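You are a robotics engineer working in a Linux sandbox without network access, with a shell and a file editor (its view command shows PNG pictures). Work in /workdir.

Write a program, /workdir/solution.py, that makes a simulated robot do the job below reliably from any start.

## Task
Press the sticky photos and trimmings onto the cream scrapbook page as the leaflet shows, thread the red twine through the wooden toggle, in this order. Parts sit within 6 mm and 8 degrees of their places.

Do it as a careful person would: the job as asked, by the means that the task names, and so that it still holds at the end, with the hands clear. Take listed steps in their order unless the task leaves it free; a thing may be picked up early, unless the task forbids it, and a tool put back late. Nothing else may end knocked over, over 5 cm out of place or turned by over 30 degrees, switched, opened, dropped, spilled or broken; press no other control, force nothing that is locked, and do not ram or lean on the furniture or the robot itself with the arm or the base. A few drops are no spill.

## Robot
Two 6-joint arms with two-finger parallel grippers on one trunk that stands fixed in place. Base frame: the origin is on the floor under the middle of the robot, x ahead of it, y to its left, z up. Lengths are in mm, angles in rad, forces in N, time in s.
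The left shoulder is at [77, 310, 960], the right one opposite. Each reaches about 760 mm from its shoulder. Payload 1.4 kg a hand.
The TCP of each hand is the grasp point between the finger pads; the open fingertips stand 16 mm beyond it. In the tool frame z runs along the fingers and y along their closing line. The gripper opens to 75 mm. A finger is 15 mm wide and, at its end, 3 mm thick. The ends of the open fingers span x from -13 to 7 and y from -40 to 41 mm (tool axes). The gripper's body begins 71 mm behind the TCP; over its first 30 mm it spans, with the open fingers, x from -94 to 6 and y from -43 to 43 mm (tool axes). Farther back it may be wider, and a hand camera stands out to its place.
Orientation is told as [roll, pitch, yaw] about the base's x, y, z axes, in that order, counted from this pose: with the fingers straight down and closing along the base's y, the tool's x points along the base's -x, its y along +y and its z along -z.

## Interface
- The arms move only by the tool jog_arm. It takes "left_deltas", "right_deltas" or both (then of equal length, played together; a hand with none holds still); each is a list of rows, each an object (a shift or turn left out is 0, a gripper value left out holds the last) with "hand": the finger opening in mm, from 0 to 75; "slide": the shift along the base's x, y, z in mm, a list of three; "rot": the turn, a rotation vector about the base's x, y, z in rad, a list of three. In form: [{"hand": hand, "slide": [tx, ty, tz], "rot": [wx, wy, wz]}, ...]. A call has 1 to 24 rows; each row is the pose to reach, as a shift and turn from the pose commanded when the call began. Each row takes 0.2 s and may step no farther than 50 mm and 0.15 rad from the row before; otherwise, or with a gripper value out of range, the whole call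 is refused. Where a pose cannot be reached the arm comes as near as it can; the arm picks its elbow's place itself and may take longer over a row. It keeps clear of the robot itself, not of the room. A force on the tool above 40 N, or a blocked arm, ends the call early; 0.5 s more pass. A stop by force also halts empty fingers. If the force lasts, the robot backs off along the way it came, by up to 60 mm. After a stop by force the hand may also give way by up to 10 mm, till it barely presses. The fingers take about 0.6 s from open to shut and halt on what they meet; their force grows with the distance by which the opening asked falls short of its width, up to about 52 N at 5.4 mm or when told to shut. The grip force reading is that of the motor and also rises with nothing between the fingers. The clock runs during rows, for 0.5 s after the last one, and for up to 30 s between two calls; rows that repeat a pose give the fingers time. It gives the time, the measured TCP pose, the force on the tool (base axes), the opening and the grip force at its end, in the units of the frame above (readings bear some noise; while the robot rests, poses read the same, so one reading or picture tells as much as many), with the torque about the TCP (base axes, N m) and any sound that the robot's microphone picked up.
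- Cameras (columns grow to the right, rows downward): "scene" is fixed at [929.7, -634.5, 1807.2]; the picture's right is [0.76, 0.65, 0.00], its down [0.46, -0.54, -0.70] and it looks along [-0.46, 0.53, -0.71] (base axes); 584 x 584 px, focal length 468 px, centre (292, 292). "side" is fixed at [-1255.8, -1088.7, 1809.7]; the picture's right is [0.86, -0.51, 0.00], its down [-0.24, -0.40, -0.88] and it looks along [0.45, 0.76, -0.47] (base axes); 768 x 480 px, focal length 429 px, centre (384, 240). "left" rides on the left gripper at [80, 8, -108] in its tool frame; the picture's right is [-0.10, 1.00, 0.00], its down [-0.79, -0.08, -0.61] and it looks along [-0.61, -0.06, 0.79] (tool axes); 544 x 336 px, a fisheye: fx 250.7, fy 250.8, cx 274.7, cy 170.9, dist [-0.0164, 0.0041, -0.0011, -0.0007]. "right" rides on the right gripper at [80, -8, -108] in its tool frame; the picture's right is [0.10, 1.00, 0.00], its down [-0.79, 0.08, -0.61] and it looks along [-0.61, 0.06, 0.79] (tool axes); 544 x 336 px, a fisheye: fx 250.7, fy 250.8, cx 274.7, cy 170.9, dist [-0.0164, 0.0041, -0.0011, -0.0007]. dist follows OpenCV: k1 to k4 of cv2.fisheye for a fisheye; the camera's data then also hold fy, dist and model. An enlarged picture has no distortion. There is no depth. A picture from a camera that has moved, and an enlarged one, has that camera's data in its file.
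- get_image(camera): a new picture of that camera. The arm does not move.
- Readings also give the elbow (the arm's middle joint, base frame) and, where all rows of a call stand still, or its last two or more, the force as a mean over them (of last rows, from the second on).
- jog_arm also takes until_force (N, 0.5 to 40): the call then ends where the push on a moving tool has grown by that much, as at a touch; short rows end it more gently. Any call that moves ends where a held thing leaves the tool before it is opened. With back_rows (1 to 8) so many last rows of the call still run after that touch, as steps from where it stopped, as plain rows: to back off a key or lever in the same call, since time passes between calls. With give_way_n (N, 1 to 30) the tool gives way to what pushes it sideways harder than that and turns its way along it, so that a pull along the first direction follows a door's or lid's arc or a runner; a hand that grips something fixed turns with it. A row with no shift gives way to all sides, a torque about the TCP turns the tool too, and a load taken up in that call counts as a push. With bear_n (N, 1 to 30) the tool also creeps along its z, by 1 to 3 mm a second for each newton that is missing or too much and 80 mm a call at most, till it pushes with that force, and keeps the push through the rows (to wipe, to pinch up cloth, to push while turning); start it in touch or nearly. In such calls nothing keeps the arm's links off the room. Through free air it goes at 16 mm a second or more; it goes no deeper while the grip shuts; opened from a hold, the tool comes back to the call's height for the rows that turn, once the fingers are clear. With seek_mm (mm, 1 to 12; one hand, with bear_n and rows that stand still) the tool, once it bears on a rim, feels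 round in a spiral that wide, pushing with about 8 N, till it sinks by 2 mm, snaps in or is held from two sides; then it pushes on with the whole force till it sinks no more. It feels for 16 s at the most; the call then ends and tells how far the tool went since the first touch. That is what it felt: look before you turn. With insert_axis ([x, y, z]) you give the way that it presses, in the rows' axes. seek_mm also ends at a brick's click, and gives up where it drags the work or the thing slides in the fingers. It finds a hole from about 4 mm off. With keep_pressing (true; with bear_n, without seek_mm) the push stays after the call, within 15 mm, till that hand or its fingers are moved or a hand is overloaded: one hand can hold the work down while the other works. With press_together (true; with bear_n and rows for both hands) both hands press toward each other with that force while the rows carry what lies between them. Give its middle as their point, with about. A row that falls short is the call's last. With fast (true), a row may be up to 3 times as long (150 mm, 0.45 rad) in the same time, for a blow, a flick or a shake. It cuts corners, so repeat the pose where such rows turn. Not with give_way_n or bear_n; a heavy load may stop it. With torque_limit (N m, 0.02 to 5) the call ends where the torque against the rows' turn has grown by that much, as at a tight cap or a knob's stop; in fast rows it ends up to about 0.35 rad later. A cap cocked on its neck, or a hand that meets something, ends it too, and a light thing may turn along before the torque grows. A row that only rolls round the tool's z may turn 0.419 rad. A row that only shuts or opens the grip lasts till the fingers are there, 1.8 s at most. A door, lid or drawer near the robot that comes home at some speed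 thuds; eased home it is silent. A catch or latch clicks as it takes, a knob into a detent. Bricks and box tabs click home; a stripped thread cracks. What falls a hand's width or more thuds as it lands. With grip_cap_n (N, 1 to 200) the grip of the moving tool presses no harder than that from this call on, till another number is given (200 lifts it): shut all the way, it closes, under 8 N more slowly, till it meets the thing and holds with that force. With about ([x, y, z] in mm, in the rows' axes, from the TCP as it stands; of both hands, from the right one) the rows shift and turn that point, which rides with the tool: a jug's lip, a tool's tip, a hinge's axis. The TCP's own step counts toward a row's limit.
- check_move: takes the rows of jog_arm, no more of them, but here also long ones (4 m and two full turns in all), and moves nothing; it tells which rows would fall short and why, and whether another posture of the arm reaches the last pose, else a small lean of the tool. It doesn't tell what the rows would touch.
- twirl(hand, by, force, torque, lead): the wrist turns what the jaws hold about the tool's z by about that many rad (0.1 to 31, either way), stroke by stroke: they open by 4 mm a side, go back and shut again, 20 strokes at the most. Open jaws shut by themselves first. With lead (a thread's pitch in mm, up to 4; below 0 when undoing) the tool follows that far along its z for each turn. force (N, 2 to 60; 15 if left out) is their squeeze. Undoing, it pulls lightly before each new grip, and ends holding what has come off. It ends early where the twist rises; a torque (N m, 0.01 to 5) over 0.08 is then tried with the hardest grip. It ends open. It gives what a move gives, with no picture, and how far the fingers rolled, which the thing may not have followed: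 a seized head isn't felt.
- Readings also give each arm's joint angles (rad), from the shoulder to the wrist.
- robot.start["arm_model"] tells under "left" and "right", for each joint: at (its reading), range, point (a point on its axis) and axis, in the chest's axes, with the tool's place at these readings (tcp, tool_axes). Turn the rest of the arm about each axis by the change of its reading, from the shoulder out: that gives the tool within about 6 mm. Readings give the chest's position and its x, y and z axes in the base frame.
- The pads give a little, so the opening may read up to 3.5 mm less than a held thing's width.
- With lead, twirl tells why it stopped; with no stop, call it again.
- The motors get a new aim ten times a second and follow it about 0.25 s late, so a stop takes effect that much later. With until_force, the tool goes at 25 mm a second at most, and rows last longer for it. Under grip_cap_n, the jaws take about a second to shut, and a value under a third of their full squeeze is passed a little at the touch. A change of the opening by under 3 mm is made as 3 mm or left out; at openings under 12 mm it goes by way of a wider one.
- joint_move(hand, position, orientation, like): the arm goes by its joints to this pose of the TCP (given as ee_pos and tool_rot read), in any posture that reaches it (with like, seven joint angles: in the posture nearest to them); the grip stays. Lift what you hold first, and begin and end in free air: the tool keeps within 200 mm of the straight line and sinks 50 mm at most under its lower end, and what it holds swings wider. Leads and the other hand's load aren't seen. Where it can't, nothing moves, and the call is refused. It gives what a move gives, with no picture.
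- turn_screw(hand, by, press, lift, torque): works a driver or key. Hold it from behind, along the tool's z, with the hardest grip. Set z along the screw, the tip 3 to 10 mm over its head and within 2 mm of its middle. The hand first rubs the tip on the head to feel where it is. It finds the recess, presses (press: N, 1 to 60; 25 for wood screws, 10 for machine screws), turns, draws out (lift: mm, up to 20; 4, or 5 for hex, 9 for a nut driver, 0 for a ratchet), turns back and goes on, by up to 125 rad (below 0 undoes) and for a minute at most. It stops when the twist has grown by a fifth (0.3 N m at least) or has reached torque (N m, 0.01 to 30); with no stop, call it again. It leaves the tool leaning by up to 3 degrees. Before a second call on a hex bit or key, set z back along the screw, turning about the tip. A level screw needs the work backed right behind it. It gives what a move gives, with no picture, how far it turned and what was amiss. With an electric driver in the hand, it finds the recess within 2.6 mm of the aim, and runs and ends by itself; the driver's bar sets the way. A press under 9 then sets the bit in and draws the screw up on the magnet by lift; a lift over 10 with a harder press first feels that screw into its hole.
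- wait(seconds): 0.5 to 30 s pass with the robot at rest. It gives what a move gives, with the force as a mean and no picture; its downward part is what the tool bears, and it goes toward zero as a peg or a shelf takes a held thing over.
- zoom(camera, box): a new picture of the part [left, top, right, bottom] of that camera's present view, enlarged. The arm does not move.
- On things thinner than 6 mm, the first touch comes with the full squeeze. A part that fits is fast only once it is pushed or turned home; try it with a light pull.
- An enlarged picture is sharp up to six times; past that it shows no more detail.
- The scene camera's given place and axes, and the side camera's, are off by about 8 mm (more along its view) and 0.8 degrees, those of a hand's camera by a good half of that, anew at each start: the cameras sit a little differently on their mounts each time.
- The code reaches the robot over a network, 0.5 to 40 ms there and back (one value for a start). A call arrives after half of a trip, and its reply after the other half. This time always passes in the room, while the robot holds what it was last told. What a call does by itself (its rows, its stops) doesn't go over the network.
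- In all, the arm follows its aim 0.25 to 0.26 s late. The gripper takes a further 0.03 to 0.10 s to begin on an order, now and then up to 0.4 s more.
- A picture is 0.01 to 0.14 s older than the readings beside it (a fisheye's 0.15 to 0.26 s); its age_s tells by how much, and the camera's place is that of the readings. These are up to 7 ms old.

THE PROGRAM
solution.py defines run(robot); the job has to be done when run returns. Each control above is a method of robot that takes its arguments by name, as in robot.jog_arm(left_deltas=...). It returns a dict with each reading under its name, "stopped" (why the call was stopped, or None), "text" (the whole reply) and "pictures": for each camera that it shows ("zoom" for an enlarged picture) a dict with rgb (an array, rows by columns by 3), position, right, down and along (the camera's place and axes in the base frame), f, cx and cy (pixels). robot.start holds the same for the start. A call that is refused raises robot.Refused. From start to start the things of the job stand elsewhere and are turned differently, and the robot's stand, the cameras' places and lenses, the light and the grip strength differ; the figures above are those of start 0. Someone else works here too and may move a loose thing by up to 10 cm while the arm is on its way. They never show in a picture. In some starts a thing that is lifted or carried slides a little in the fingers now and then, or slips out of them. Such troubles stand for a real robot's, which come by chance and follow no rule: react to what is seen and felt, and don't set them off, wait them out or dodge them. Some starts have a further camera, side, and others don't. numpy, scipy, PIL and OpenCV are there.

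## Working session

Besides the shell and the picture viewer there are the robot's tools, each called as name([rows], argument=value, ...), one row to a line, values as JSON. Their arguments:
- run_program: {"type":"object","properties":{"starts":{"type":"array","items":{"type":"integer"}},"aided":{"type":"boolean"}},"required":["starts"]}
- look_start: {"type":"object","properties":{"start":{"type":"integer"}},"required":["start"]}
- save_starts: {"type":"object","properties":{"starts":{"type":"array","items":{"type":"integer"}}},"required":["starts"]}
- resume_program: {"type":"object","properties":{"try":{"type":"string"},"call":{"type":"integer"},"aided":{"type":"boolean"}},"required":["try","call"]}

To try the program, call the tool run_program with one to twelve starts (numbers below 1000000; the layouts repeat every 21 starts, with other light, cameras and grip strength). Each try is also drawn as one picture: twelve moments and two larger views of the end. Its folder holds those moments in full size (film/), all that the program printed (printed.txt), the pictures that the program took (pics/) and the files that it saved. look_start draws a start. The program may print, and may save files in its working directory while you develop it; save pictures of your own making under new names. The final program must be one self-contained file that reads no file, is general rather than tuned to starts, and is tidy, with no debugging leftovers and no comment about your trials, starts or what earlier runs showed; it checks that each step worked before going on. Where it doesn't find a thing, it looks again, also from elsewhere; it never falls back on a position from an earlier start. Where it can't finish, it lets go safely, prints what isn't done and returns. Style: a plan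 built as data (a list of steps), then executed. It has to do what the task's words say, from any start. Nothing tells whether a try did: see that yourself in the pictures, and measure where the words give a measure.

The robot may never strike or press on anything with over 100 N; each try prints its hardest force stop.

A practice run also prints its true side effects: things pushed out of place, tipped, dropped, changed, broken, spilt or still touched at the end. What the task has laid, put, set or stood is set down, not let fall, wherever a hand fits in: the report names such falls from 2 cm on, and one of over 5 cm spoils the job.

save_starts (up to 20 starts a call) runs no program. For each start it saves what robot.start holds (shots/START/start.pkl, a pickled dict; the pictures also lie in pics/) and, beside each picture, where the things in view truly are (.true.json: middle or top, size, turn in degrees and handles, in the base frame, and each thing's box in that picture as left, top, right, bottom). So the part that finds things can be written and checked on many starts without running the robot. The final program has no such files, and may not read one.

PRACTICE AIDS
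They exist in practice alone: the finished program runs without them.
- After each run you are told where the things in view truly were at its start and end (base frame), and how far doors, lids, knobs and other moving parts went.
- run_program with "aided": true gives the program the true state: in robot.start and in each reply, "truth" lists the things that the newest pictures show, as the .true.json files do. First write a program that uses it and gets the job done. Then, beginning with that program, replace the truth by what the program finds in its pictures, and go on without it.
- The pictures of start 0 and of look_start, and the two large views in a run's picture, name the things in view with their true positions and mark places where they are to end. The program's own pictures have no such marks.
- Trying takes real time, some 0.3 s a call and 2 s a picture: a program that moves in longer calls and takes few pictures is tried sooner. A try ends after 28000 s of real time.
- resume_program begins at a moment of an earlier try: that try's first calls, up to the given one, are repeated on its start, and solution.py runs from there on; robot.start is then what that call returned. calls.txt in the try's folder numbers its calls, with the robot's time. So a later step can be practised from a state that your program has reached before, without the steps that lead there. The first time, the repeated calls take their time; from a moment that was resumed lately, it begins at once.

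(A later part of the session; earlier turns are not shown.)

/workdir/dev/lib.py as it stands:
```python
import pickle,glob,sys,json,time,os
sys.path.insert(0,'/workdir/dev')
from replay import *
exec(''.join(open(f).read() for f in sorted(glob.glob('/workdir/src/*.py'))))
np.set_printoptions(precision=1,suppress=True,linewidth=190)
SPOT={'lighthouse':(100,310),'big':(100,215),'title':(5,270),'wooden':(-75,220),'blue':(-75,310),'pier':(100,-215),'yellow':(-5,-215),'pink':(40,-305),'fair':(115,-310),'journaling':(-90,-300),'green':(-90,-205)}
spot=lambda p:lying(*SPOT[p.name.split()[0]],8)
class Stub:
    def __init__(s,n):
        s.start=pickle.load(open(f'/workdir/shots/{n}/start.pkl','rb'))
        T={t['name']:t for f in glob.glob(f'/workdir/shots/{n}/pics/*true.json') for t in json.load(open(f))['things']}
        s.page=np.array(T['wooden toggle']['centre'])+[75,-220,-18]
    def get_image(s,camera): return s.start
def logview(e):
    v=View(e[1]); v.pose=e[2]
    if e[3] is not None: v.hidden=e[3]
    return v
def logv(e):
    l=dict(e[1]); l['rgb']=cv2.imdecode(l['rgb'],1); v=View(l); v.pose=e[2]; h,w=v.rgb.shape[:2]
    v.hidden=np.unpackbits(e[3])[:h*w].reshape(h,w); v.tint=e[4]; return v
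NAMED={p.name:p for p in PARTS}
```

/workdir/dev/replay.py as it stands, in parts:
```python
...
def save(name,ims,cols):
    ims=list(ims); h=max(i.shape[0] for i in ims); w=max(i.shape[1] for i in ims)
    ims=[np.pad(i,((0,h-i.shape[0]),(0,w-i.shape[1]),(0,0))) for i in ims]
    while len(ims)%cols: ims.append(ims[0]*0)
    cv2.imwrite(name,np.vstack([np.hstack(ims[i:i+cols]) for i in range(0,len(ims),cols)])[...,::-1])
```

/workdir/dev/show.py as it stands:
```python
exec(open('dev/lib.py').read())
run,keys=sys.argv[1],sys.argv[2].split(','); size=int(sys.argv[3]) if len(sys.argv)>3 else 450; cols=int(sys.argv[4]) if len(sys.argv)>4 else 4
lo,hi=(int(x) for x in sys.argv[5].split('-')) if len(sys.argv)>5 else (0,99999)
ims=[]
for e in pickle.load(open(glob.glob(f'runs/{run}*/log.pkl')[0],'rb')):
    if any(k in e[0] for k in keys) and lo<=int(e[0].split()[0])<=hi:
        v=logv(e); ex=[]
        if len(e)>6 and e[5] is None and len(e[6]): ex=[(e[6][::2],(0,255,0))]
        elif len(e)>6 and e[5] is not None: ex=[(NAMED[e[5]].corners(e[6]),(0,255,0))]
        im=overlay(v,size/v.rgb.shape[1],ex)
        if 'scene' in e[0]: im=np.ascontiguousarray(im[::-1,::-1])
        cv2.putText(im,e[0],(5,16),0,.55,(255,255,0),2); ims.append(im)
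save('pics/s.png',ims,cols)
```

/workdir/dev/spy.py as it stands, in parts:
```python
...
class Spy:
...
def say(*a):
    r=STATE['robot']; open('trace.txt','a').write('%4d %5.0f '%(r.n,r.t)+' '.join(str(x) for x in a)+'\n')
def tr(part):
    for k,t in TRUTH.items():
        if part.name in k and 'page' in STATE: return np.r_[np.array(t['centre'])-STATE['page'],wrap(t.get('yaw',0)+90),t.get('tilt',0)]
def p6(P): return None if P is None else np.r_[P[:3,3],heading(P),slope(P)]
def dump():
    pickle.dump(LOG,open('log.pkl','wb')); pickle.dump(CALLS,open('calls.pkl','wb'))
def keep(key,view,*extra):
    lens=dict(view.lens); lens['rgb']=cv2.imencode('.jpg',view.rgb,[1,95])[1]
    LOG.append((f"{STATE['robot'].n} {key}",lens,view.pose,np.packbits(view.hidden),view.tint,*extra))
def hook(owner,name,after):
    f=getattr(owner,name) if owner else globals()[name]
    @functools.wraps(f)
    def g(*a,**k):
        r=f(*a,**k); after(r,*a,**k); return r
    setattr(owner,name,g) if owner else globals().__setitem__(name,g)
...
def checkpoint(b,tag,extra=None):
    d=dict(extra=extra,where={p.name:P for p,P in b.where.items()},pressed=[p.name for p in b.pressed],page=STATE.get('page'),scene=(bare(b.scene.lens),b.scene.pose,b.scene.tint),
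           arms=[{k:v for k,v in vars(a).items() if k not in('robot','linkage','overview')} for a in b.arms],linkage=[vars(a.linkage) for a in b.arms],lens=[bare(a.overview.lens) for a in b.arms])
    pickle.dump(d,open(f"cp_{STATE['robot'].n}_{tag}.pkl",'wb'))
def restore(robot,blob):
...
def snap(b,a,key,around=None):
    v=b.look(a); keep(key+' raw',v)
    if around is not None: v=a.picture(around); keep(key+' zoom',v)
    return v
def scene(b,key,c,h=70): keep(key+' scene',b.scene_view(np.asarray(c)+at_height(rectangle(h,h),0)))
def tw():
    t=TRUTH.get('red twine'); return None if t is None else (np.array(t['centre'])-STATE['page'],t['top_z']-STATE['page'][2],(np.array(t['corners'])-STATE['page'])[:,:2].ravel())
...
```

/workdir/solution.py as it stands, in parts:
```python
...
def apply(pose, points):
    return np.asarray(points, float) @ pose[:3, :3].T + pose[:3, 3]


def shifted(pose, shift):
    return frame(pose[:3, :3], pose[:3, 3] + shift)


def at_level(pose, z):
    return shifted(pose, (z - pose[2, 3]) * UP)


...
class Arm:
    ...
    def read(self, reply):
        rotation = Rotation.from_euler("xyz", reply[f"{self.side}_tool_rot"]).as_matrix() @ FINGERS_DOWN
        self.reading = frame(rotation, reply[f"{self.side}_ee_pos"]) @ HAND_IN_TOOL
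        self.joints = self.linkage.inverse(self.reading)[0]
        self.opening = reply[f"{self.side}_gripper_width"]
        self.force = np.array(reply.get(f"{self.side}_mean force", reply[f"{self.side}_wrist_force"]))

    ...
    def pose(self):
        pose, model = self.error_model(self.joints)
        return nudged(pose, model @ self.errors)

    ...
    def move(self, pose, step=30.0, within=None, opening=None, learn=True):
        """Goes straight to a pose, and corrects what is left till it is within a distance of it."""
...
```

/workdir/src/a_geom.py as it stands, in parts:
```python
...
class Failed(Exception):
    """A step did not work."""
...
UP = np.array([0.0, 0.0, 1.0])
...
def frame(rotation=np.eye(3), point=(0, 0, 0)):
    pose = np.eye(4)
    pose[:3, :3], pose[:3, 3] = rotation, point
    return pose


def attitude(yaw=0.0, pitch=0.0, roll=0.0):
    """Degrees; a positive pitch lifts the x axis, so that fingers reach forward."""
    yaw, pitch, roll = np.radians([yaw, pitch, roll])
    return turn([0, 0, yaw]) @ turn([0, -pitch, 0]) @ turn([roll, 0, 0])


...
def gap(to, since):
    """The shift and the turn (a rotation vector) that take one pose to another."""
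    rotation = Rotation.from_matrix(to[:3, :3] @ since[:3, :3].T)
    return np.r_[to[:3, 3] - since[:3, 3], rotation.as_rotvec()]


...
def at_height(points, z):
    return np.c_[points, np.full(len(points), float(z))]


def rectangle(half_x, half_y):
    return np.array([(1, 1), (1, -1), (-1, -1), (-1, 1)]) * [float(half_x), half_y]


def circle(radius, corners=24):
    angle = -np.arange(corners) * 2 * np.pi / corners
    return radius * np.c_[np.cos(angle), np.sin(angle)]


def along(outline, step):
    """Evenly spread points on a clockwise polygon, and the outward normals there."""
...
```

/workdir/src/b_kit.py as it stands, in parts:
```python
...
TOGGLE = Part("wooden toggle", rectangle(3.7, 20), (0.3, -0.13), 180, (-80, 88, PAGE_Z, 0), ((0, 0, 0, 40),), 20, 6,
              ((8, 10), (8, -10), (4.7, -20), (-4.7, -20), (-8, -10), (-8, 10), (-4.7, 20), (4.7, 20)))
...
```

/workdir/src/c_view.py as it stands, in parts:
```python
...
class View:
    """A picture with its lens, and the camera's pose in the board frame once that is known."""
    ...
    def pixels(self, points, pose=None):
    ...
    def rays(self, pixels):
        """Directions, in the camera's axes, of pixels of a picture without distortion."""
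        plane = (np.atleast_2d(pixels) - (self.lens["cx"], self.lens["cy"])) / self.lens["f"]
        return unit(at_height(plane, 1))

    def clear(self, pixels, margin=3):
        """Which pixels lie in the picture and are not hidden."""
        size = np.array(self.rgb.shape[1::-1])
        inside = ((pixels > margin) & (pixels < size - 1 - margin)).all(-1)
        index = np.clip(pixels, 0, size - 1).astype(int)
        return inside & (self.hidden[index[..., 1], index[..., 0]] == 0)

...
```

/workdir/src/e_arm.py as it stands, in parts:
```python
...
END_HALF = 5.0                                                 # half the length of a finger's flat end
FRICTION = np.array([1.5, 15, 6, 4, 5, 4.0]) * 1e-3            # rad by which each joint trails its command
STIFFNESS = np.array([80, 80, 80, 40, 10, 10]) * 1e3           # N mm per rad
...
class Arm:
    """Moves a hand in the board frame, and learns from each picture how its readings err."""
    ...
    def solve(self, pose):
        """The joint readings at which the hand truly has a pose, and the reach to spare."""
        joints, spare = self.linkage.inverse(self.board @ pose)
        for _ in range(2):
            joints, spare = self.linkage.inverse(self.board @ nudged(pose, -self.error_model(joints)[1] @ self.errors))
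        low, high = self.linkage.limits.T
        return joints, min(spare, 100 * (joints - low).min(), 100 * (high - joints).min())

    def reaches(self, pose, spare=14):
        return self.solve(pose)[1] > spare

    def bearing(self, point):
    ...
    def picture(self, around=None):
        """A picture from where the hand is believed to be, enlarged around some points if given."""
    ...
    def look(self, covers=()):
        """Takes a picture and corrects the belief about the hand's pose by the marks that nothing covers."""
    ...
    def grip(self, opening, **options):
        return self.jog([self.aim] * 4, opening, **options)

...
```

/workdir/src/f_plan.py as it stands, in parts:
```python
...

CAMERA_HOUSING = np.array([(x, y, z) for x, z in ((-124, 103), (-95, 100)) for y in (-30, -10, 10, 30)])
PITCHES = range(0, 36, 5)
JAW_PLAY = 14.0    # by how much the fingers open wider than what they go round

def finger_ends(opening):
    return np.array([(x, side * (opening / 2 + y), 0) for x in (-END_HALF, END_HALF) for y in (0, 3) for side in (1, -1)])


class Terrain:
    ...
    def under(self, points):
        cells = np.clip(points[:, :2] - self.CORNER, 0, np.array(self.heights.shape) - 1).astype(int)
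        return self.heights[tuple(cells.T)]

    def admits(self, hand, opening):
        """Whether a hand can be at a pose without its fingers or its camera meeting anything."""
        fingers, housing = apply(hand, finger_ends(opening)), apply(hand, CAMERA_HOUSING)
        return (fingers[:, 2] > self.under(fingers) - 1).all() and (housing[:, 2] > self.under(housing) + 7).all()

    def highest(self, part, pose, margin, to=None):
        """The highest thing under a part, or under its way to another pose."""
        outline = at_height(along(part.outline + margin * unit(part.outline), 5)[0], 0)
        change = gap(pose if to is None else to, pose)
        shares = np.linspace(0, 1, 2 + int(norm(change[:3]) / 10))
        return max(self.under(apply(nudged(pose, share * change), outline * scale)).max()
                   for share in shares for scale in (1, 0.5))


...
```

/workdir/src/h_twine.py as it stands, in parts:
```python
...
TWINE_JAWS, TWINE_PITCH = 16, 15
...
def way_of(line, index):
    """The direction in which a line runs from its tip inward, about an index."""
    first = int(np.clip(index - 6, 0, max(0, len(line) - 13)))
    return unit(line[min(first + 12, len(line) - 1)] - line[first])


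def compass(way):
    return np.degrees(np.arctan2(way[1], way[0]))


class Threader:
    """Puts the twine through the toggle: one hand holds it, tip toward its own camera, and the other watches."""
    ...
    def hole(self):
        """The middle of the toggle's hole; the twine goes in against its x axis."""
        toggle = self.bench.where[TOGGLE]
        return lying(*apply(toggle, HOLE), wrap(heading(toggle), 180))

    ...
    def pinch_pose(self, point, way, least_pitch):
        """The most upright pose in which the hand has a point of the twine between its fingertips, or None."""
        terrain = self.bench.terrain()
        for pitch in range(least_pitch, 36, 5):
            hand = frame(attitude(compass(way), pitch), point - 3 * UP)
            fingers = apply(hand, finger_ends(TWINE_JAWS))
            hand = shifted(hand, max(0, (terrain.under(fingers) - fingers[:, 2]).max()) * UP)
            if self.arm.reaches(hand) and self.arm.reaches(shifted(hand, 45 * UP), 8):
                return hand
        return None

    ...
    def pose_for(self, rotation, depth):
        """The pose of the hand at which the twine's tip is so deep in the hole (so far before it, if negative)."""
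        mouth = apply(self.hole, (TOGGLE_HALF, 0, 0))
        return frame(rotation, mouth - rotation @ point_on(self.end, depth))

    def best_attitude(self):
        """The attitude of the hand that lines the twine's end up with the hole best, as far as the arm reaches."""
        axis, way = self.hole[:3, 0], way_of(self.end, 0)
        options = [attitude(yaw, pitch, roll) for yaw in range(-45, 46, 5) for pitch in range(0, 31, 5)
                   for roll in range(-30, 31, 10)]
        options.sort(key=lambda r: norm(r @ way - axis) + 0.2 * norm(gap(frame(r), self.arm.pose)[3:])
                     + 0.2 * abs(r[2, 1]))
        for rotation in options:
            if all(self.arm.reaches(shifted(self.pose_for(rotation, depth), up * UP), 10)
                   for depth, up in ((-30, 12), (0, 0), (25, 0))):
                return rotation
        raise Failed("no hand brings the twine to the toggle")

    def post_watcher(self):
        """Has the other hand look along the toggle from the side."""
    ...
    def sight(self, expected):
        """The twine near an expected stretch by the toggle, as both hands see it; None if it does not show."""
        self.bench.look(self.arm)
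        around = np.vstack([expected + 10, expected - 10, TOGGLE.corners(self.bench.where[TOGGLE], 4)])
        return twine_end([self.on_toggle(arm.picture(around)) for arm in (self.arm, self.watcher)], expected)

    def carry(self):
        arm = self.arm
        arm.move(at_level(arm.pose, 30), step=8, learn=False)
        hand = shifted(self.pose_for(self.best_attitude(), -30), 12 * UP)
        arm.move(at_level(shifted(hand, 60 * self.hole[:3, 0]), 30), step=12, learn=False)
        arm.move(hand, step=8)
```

View /workdir/pics/s.png

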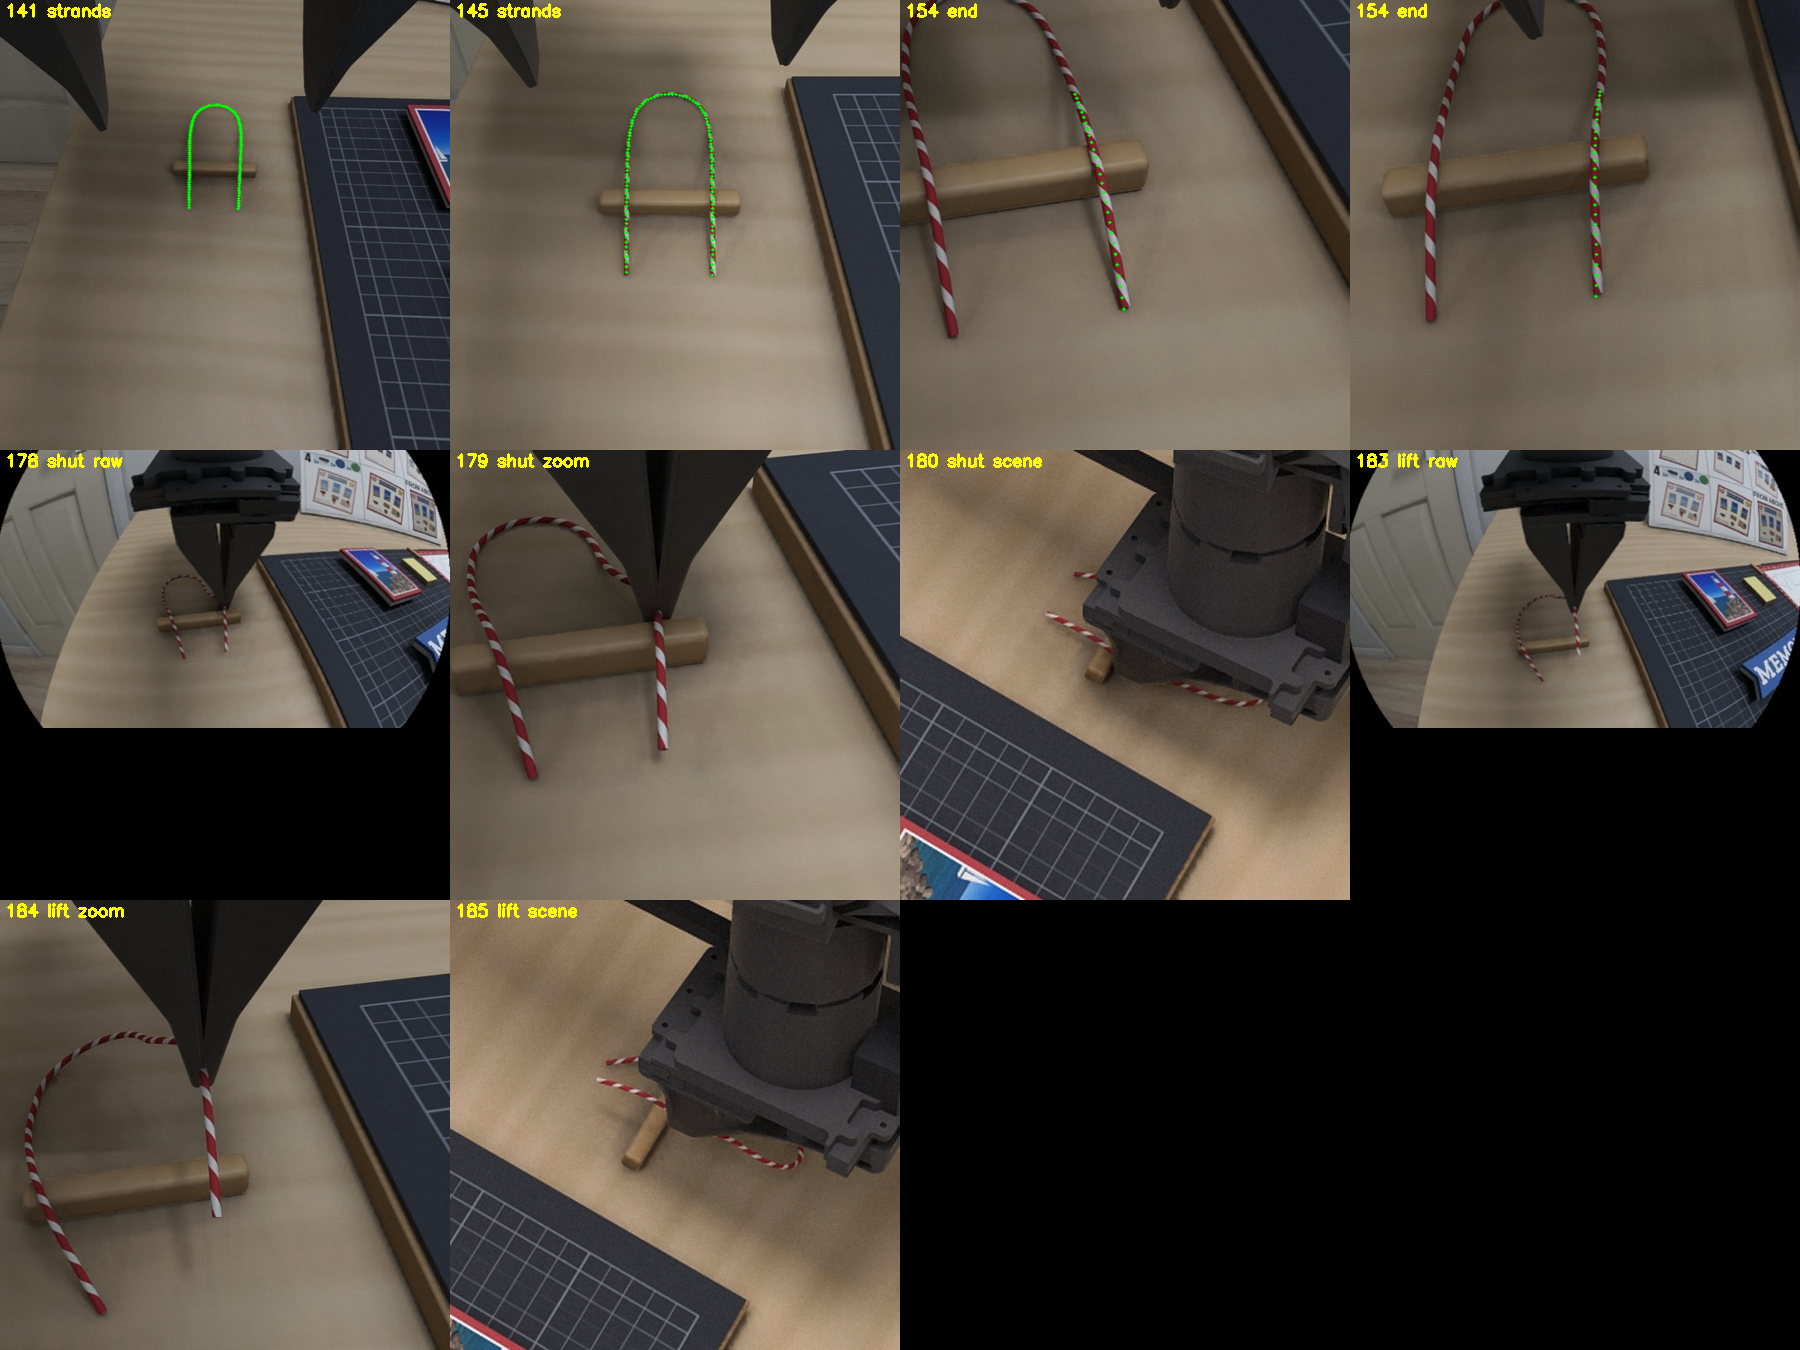

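```bash
cd /workdir && sed -n 172,182p runs/025_start4/calls.txt | cut -c1-150; ls runs/025_start4/cp*; cat > dev/mk.py <<'E'
import sys,glob,base64,zlib
src=''.join(open(f).read() for f in sorted(glob.glob('/workdir/src/*.py')))+open('/workdir/dev/spy.py').read()
if len(sys.argv)>2:
    src+='\nBLOB=%r\n'%base64.b64encode(zlib.compress(open(glob.glob(sys.argv[2])[0],'rb').read())).decode()
src+=open(sys.argv[1]).read()
open('/workdir/solution.py','w').write(src); exec(compile(src,'solution.py','exec'),{'__name__':'__main__'}); print(len(src))
E
python - <<'E'
def sub(f,a,b):
    s=open(f).read(); assert s.count(a)==1,(f,a,s.count(a)); open(f,'w').write(s.replace(a,b))
sub('/workdir/src/h_twine.py','''        arm.move(at_level(shifted(hand, 60 * self.hole[:3, 0]), 30), step=12, learn=False)
        arm.move(hand, step=8)
''','''        arm.move(at_level(hand, 36), step=12)
''')
E
cat > dev/x6.py <<'E'
def run(robot):
    robot=Spy(robot)
    try:
        b=restore(robot,BLOB); t=Threader(b); t.end=STATE['extra']; a=t.arm
        box=lambda:apply(a.pose,[(x,y,0) for x in(-50,40) for y in(-45,45)])
        t.carry(); snap(b,a,'there',box()); scene(b,'there',a.pose[:3,3],110); say(tw(),p6(a.pose))
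        t.post_watcher(); snap(b,t.watcher,'watch',box()); checkpoint(b,'there',t.end); say(p6(t.watcher.pose))
        e=t.sight(apply(a.pose,t.end))
        if e is not None: say(apply(inv(a.pose),e[::5]))
    except Exception: say(traceback.format_exc()); print(traceback.format_exc())
    finally: dump()
E
python dev/mk.py dev/x6.py 'runs/025_start4/cp_176*'
```

```text
172 193.3 s jog_arm
173 194.3 s wait
174 195.3 s jog_arm
175 196.3 s wait
176 198.2 s jog_arm
177 199.2 s wait
178 199.3 s get_image
179 199.4 s zoom
180 199.4 s zoom
181 201.2 s jog_arm
182 202.2 s wait
runs/025_start4/cp_135_wooden.pkl
runs/025_start4/cp_176_took.pkl
runs/025_start4/cp_76_wheel.pkl
103998
```

resume_program(try="025_start4", call=176, aided=true)

```text
start 4: the program ran to its end; ended at 215 s after 15 calls; force stops 0; side effects: sp twine is still touched; picture: runs/026_start4/film.png
truly, at the start (base frame, mm): big wheel photo middle [595.0, 95.0, 766.0], turned -90.0 degrees; pier photo middle [595.0, -335.0, 766.0], turned -90.0 degrees; lighthouse photo middle [595.0, 190.0, 766.0], turned -90.0 degrees; title banner middle [500.0, 150.0, 766.0], turned -90.0 degrees; journaling tag middle [405.0, -420.0, 766.0], turned -90.0 degrees; fair ticket middle [610.0, -430.0, 766.0], turned -90.0 degrees; pink heart middle [534.0, -425.0, 766.0], turned -90.0 degrees; yellow star middle [492.0, -335.0, 766.0], turned -90.0 degrees; stitched green button middle [405.0, -325.0, 766.0], turned -90.0 degrees; stitched blue button middle [420.0, 190.0, 766.0], turned -90.0 degrees; wooden toggle middle [420.0, 100.0, 772.0], turned -90.0 degrees; red twine middle [612.0, 362.0, 745.0]; scrapbook page middle [495.0, -120.0, 755.0], turned -90.0 degrees; black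 project board middle [495.0, -120.0, 751.0], turned -90.0 degrees
truly, at the end (base frame, mm): big wheel photo middle [511.0, -30.0, 759.0], turned -84.0 degrees; pier photo middle [595.0, -335.0, 766.0], turned -90.0 degrees; lighthouse photo middle [595.0, 190.0, 766.0], turned -90.0 degrees; title banner middle [500.0, 150.0, 766.0], turned -90.0 degrees; journaling tag middle [405.0, -420.0, 766.0], turned -90.0 degrees; fair ticket middle [610.0, -430.0, 766.0], turned -90.0 degrees; pink heart middle [534.0, -425.0, 766.0], turned -90.0 degrees; yellow star middle [492.0, -335.0, 766.0], turned -90.0 degrees; stitched green button middle [405.0, -325.0, 766.0], turned -90.0 degrees; stitched blue button middle [420.0, 190.0, 766.0], turned -90.0 degrees; wooden toggle middle [413.0, -32.0, 766.0], turned -90.0 degrees; red twine middle [508.0, 36.0, 768.0]; scrapbook page middle [495.0, -120.0, 755.0], turned -90.0 degrees; black project board middle [495.0, -120.0, 751.0], turned -90.0 degrees; page leaflet middle [855.0, -76.0, 873.0], turned -109.0 degrees
```

```bash
cd /workdir; cat runs/026_start4/trace.txt | cut -c1-220 | head -40; python dev/show.py 026 there,watch,end 600 3
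```

```text
   7   209 (array([ 13., 156.,  14.]), np.float64(42.0), array([-48., 100.,   0., 101.,  31., 254.,  31., 254.])) [ -8.  100.3  33.2   5.   19.2]
  12   214 [-76.6 -33.4  71.4  88.7  29.4]
  15   214   end (28, array([-46.6, 100.3,  34.8, -33.9, 101.5,  39.9, -21.2, 102.6,  41.2])) exp [-47.7  98.6  39.4 -15.2 102.1  41. ]
  15   214 [[-38.4   2.8   2.8]
 [-33.9   2.1   4.9]
 [-29.4   1.6   6.6]
 [-24.6   1.1   7.9]
 [-19.7   0.9   8.6]
 [-14.8   0.8   8.9]]
```

View /workdir/pics/s.png

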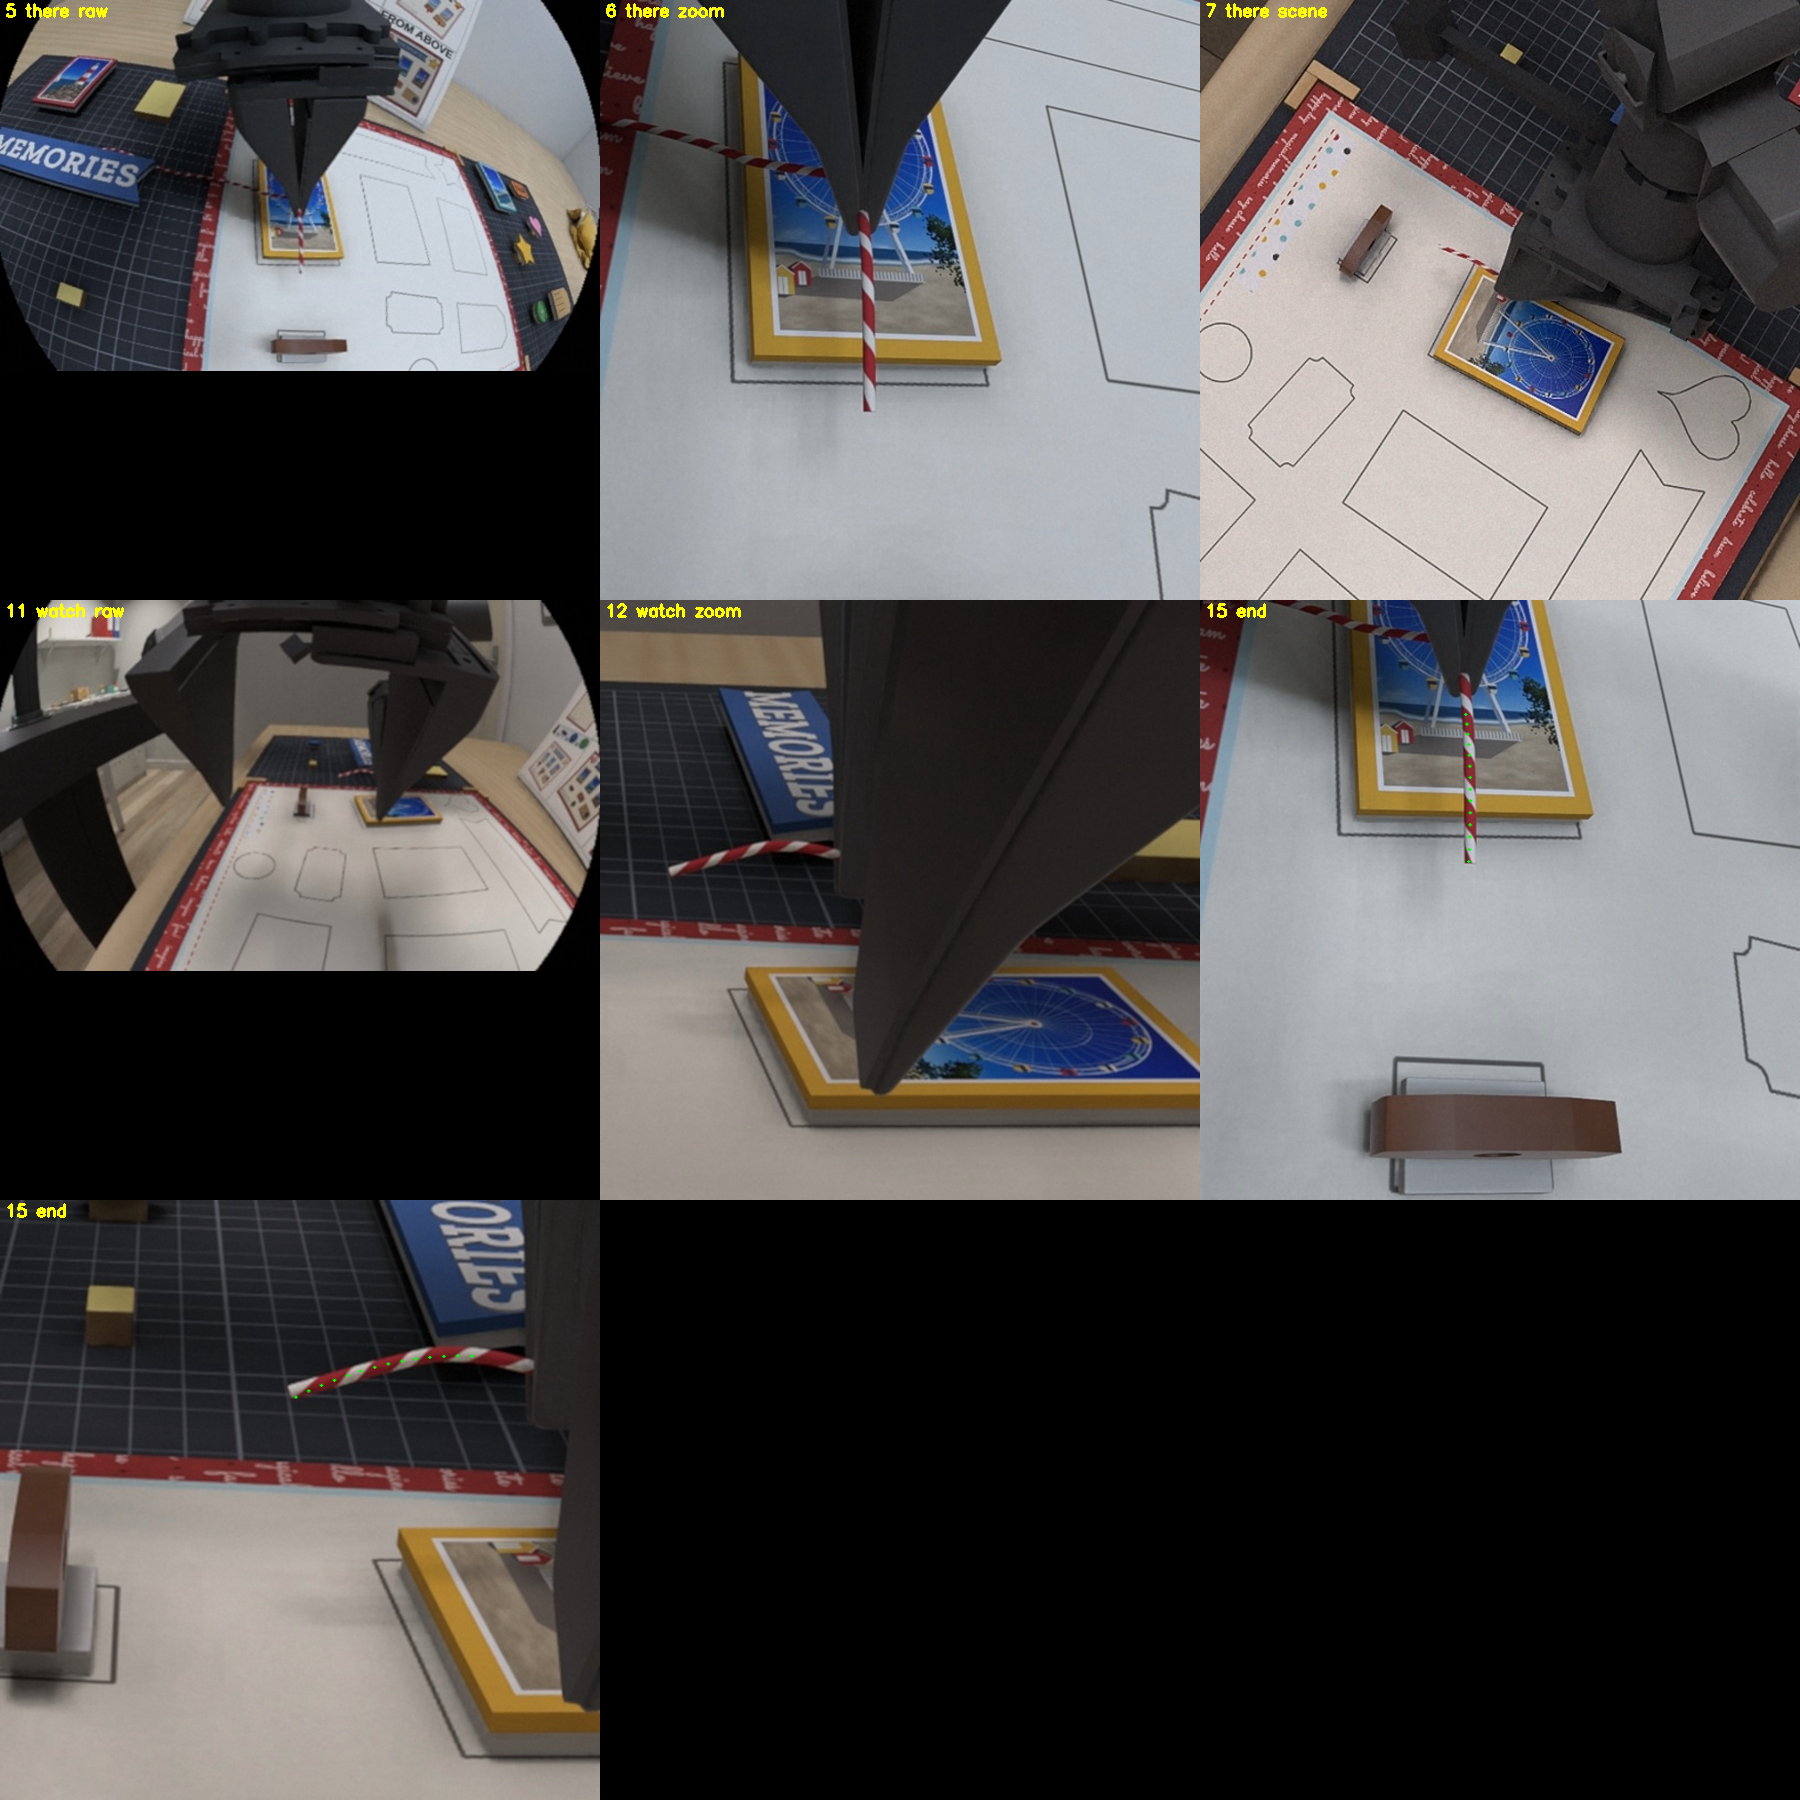

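```bash
cd /workdir && cat > dev/t23.py <<'E'
exec(open('dev/lib.py').read())
r=Stub(0); a=Arm(r,'left'); print(a.linkage.points,a.linkage.limits*57.3)
v=View(r.start['pictures']['scene']); s=View(r.start['pictures']['side'])
def on(v,px,z):
    d=v.told[:3,:3]@v.rays(px)[0]; return v.told[:3,3]+d*(z-v.told[2,3])/d[2]
for z in(860,880,900): print(z,on(v,(326,211),z),on(v,(283,186),z),on(v,(130,338),z))
for k in (17,7,15):
    r=Stub(k); print(k,list(r.start['pictures']),r.page)
ims=[]
for k in (0,17):
    r=Stub(k)
    for c in r.start['pictures']:
        if c in('scene','side'):
            v=View(r.start['pictures'][c]); im=cv2.resize(v.rgb,None,fx=1.3,fy=1.3)
            for z,col in((890,(0,255,0)),(840,(255,0,0))):
                for p in v.pixels(at_height(along(rectangle(130,400),20)[0],z)): cv2.circle(im,tuple(int(x*1.3) for x in p),1,col,-1)
            ims.append(im)
save('pics/s.png',ims,2)
E
python dev/t23.py
```

```text
[[  59.8  300.   918.9]
 [  76.9  310.3  959.8]
 [  98.9  323.7 1222.5]
 [ 313.9  454.2 1203.8]
 [ 347.5  474.6 1129.7]
 [ 313.4  454.5 1094.5]] [[-148.  173.]
 [ -88.  118.]
 [   2.  175.]
 [ -88.   88.]
 [   2.  178.]
 [-118.  118.]]
860 [160.9 447.6 860. ] [-52.9 468.5 860. ] [ 113.8 -323.4  860. ]
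880 [177.2 424.7 880. ] [-32.2 445.2 880. ] [ 131. -330.  880.]
900 [193.4 401.9 900. ] [-11.4 421.9 900. ] [ 148.3 -336.6  900. ]
17 ['scene', 'right', 'left', 'side'] [ 395. -120.  754.]
7 ['scene', 'right', 'left', 'side'] [ 395. -220.  754.]
15 ['scene', 'right', 'left', 'side'] [445. -20. 754.]
```

View /workdir/pics/s.png

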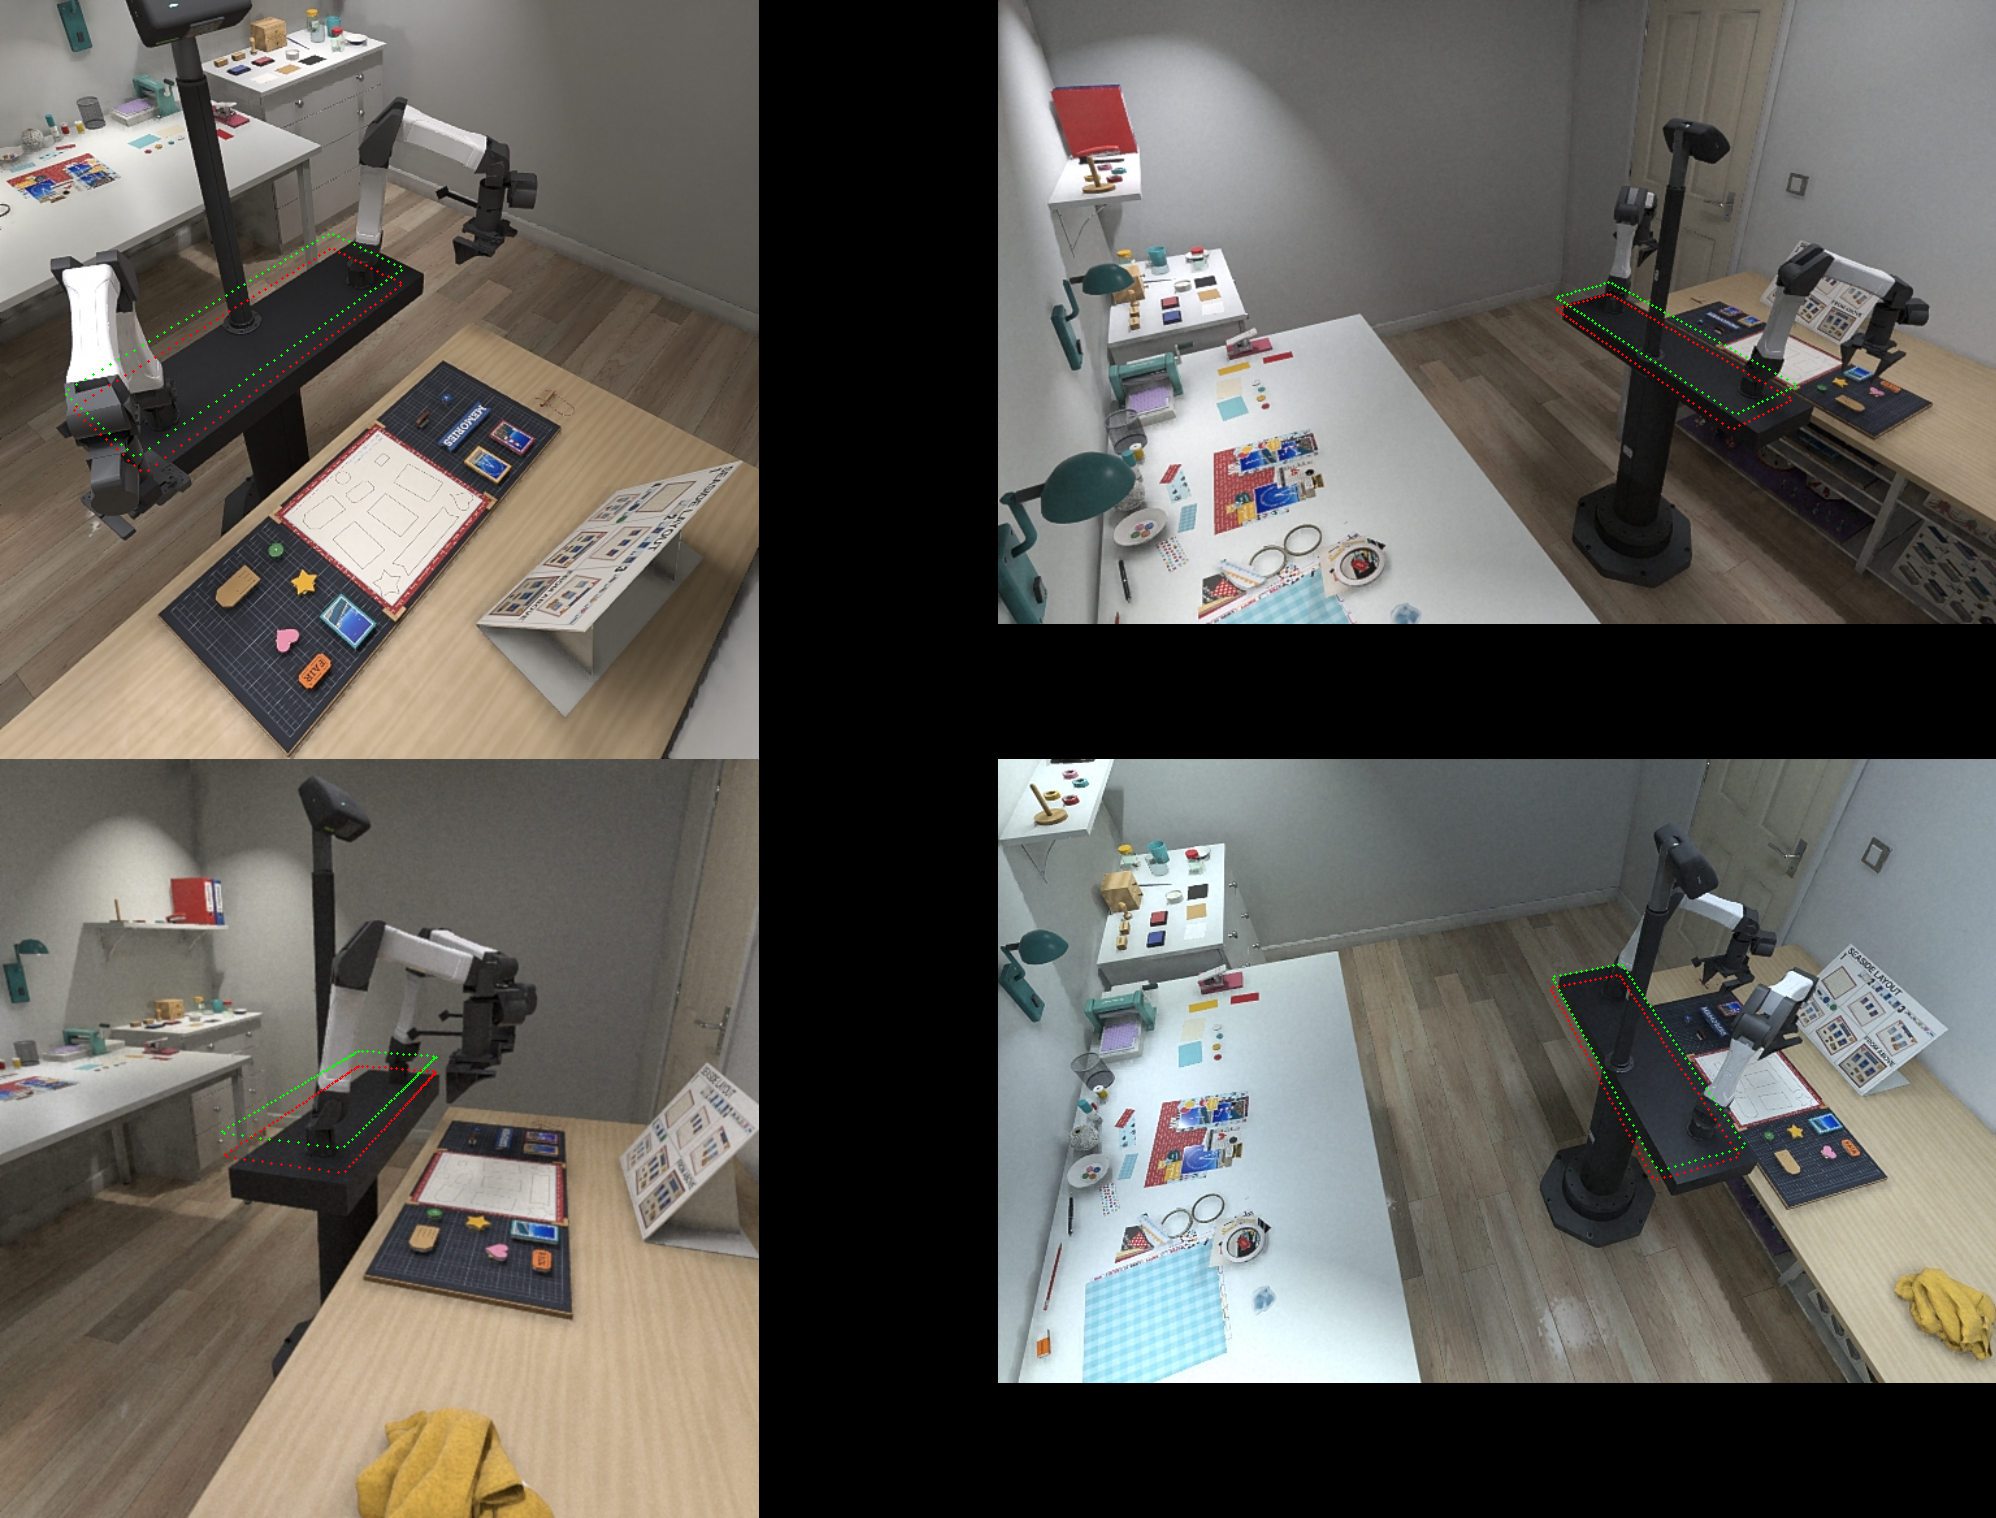

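```bash
cd /workdir && python - <<'E'
def sub(f,a,b):
    s=open(f).read(); assert s.count(a)==1,(f,a,s.count(a)); open(f,'w').write(s.replace(a,b))
sub('src/f_plan.py','''CAMERA_HOUSING = np.array([(x, y, z) for x, z in ((-124, 103), (-95, 100)) for y in (-30, -10, 10, 30)])
''','')
sub('src/e_arm.py','''FRICTION = ''','''CAMERA_HOUSING = np.array([(x, y, z) for x, z in ((-124, 103), (-95, 100)) for y in (-30, -10, 10, 30)])
BEAM_X, BEAM_Z = 143, 840                                      # front and top of the robot's beam, base frame
FRICTION = ''')
sub('src/e_arm.py','''        return self.solve(pose)[1] > spare
''','''        x, _, z = apply(self.board @ pose, CAMERA_HOUSING).T
        return np.maximum(x - BEAM_X, z - BEAM_Z).min() > 12 and self.solve(pose)[1] > spare
''')
s=open('src/h_twine.py').read()
s=s[:s.index('    def carry(self):')]+'''    def see_end(self):
        """Measures the twine's free end in the hand anew."""
        line = self.sight(apply(self.arm.pose, self.end))
        if line is None:
            raise Failed("the end of the twine does not show")
        run = np.arange(len(line))[:, None] ** np.array([0, 1, 3])
        self.end = apply(inv(self.arm.pose), run @ np.linalg.lstsq(run, line, rcond=None)[0])

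    def carry(self):
        arm = self.arm
        arm.move(at_level(arm.pose, 30), step=8, learn=False)
        arm.move(at_level(self.pose_for(self.best_attitude(), -30), 32), step=12)

    def insert(self):
        arm, terrain = self.arm, self.bench.terrain()
        self.see_end()
        for lead in (22, 14):
            rotation = self.best_attitude()
            arm.move(terrain.cleared(self.pose_for(rotation, -lead), 4, 3), step=5, within=2)
            self.see_end()
        for _ in range(5):
            arm.move(self.pose_for(rotation, -7), step=3, within=0.8)
            self.see_end()
            miss = gap(self.pose_for(arm.pose[:3, :3], -7), arm.pose)[:3]
            if norm(np.cross(miss, arm.pose[:3, :3] @ way_of(self.end, 0))) < 1:
                break
        arm.move(self.pose_for(rotation, -2), step=2, within=0.8)
        for depth in (5, 14, 24):
            arm.move(self.pose_for(rotation, depth), step=2.5)
'''
s=s.replace('''            hand = frame(attitude(compass(way), pitch), point - 3 * UP)
            fingers = apply(hand, finger_ends(TWINE_JAWS))
            hand = shifted(hand, max(0, (terrain.under(fingers) - fingers[:, 2]).max()) * UP)
''','''            hand = terrain.cleared(frame(attitude(compass(way), pitch), point - 3 * UP), TWINE_JAWS)
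''')
s=s.replace('''            if all(self.arm.reaches(shifted(self.pose_for(rotation, depth), up * UP), 10)
                   for depth, up in ((-30, 12), (0, 0), (25, 0))):
                return rotation
''','''            poses = [self.pose_for(rotation, depth) for depth in (-30, -7, 24)]
            if all(terrain.admits(shifted(pose, -2 * UP), 4) for pose in poses[1:]):
                if all(self.arm.reaches(pose, 10) for pose in [at_level(poses[0], 32)] + poses[1:]):
                    return rotation
''').replace("axis, way = self.hole[:3, 0], way_of(self.end, 0)","axis, way, terrain = self.hole[:3, 0], way_of(self.end, 0), self.bench.terrain()")
open('src/h_twine.py','w').write(s)
sub('src/f_plan.py','''    def highest(''','''    def cleared(self, hand, opening, margin=0.0):
        """A hand's pose, raised as far as its fingers need to be clear."""
        fingers = apply(hand, finger_ends(opening))
        return shifted(hand, max(0, margin + (self.under(fingers) - fingers[:, 2]).max()) * UP)

    def highest(''')
s=open('dev/spy.py').read()
s+='''
def _see(r,t): say('  see',p6(t.arm.pose),'tip in hand',t.end[0],'way',way_of(t.end,0)*100,'tip in hole',apply(inv(t.hole)@t.arm.pose,t.end[0]))
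hook(Threader,'see_end',_see)
hook(Threader,'best_attitude',lambda r,t:say('  att',Rotation.from_matrix(r).as_euler('ZYX',degrees=True)))
_ot=Threader.on_toggle
def _on(t,v):
    p=v.pose; v=_ot(t,v); say('   reg',gap(v.pose,p)[:3]); return v
Threader.on_toggle=_on
'''
open('dev/spy.py','w').write(s)
E
cat > dev/x6.py <<'E'
def run(robot):
    robot=Spy(robot)
    try:
        b=restore(robot,BLOB); t=Threader(b); t.end=STATE['extra']; a=t.arm; w=t.watcher
        box=lambda:apply(t.hole,[(x,y,0) for x in(-50,50) for y in(-30,30)])
        def both(k):
            b.look(a)
            for c in (a,w): keep(k+' zoom',c.picture(box()))
            say(k,tw(),p6(a.pose),tr(TOGGLE))
        t.carry(); t.post_watcher(); t.insert(); both('in'); checkpoint(b,'in',t.end)
        a.grip(14); both('open')
        a.move(at_level(a.pose,45),step=8); a.grip(75); both('up'); checkpoint(b,'up',t.end); scene(b,'up',t.hole[:3,3],110)
    except Exception: say(traceback.format_exc()); print(traceback.format_exc())
    finally: dump()
E
python dev/mk.py dev/x6.py 'runs/025_start4/cp_176*'
```

```text
106140
```

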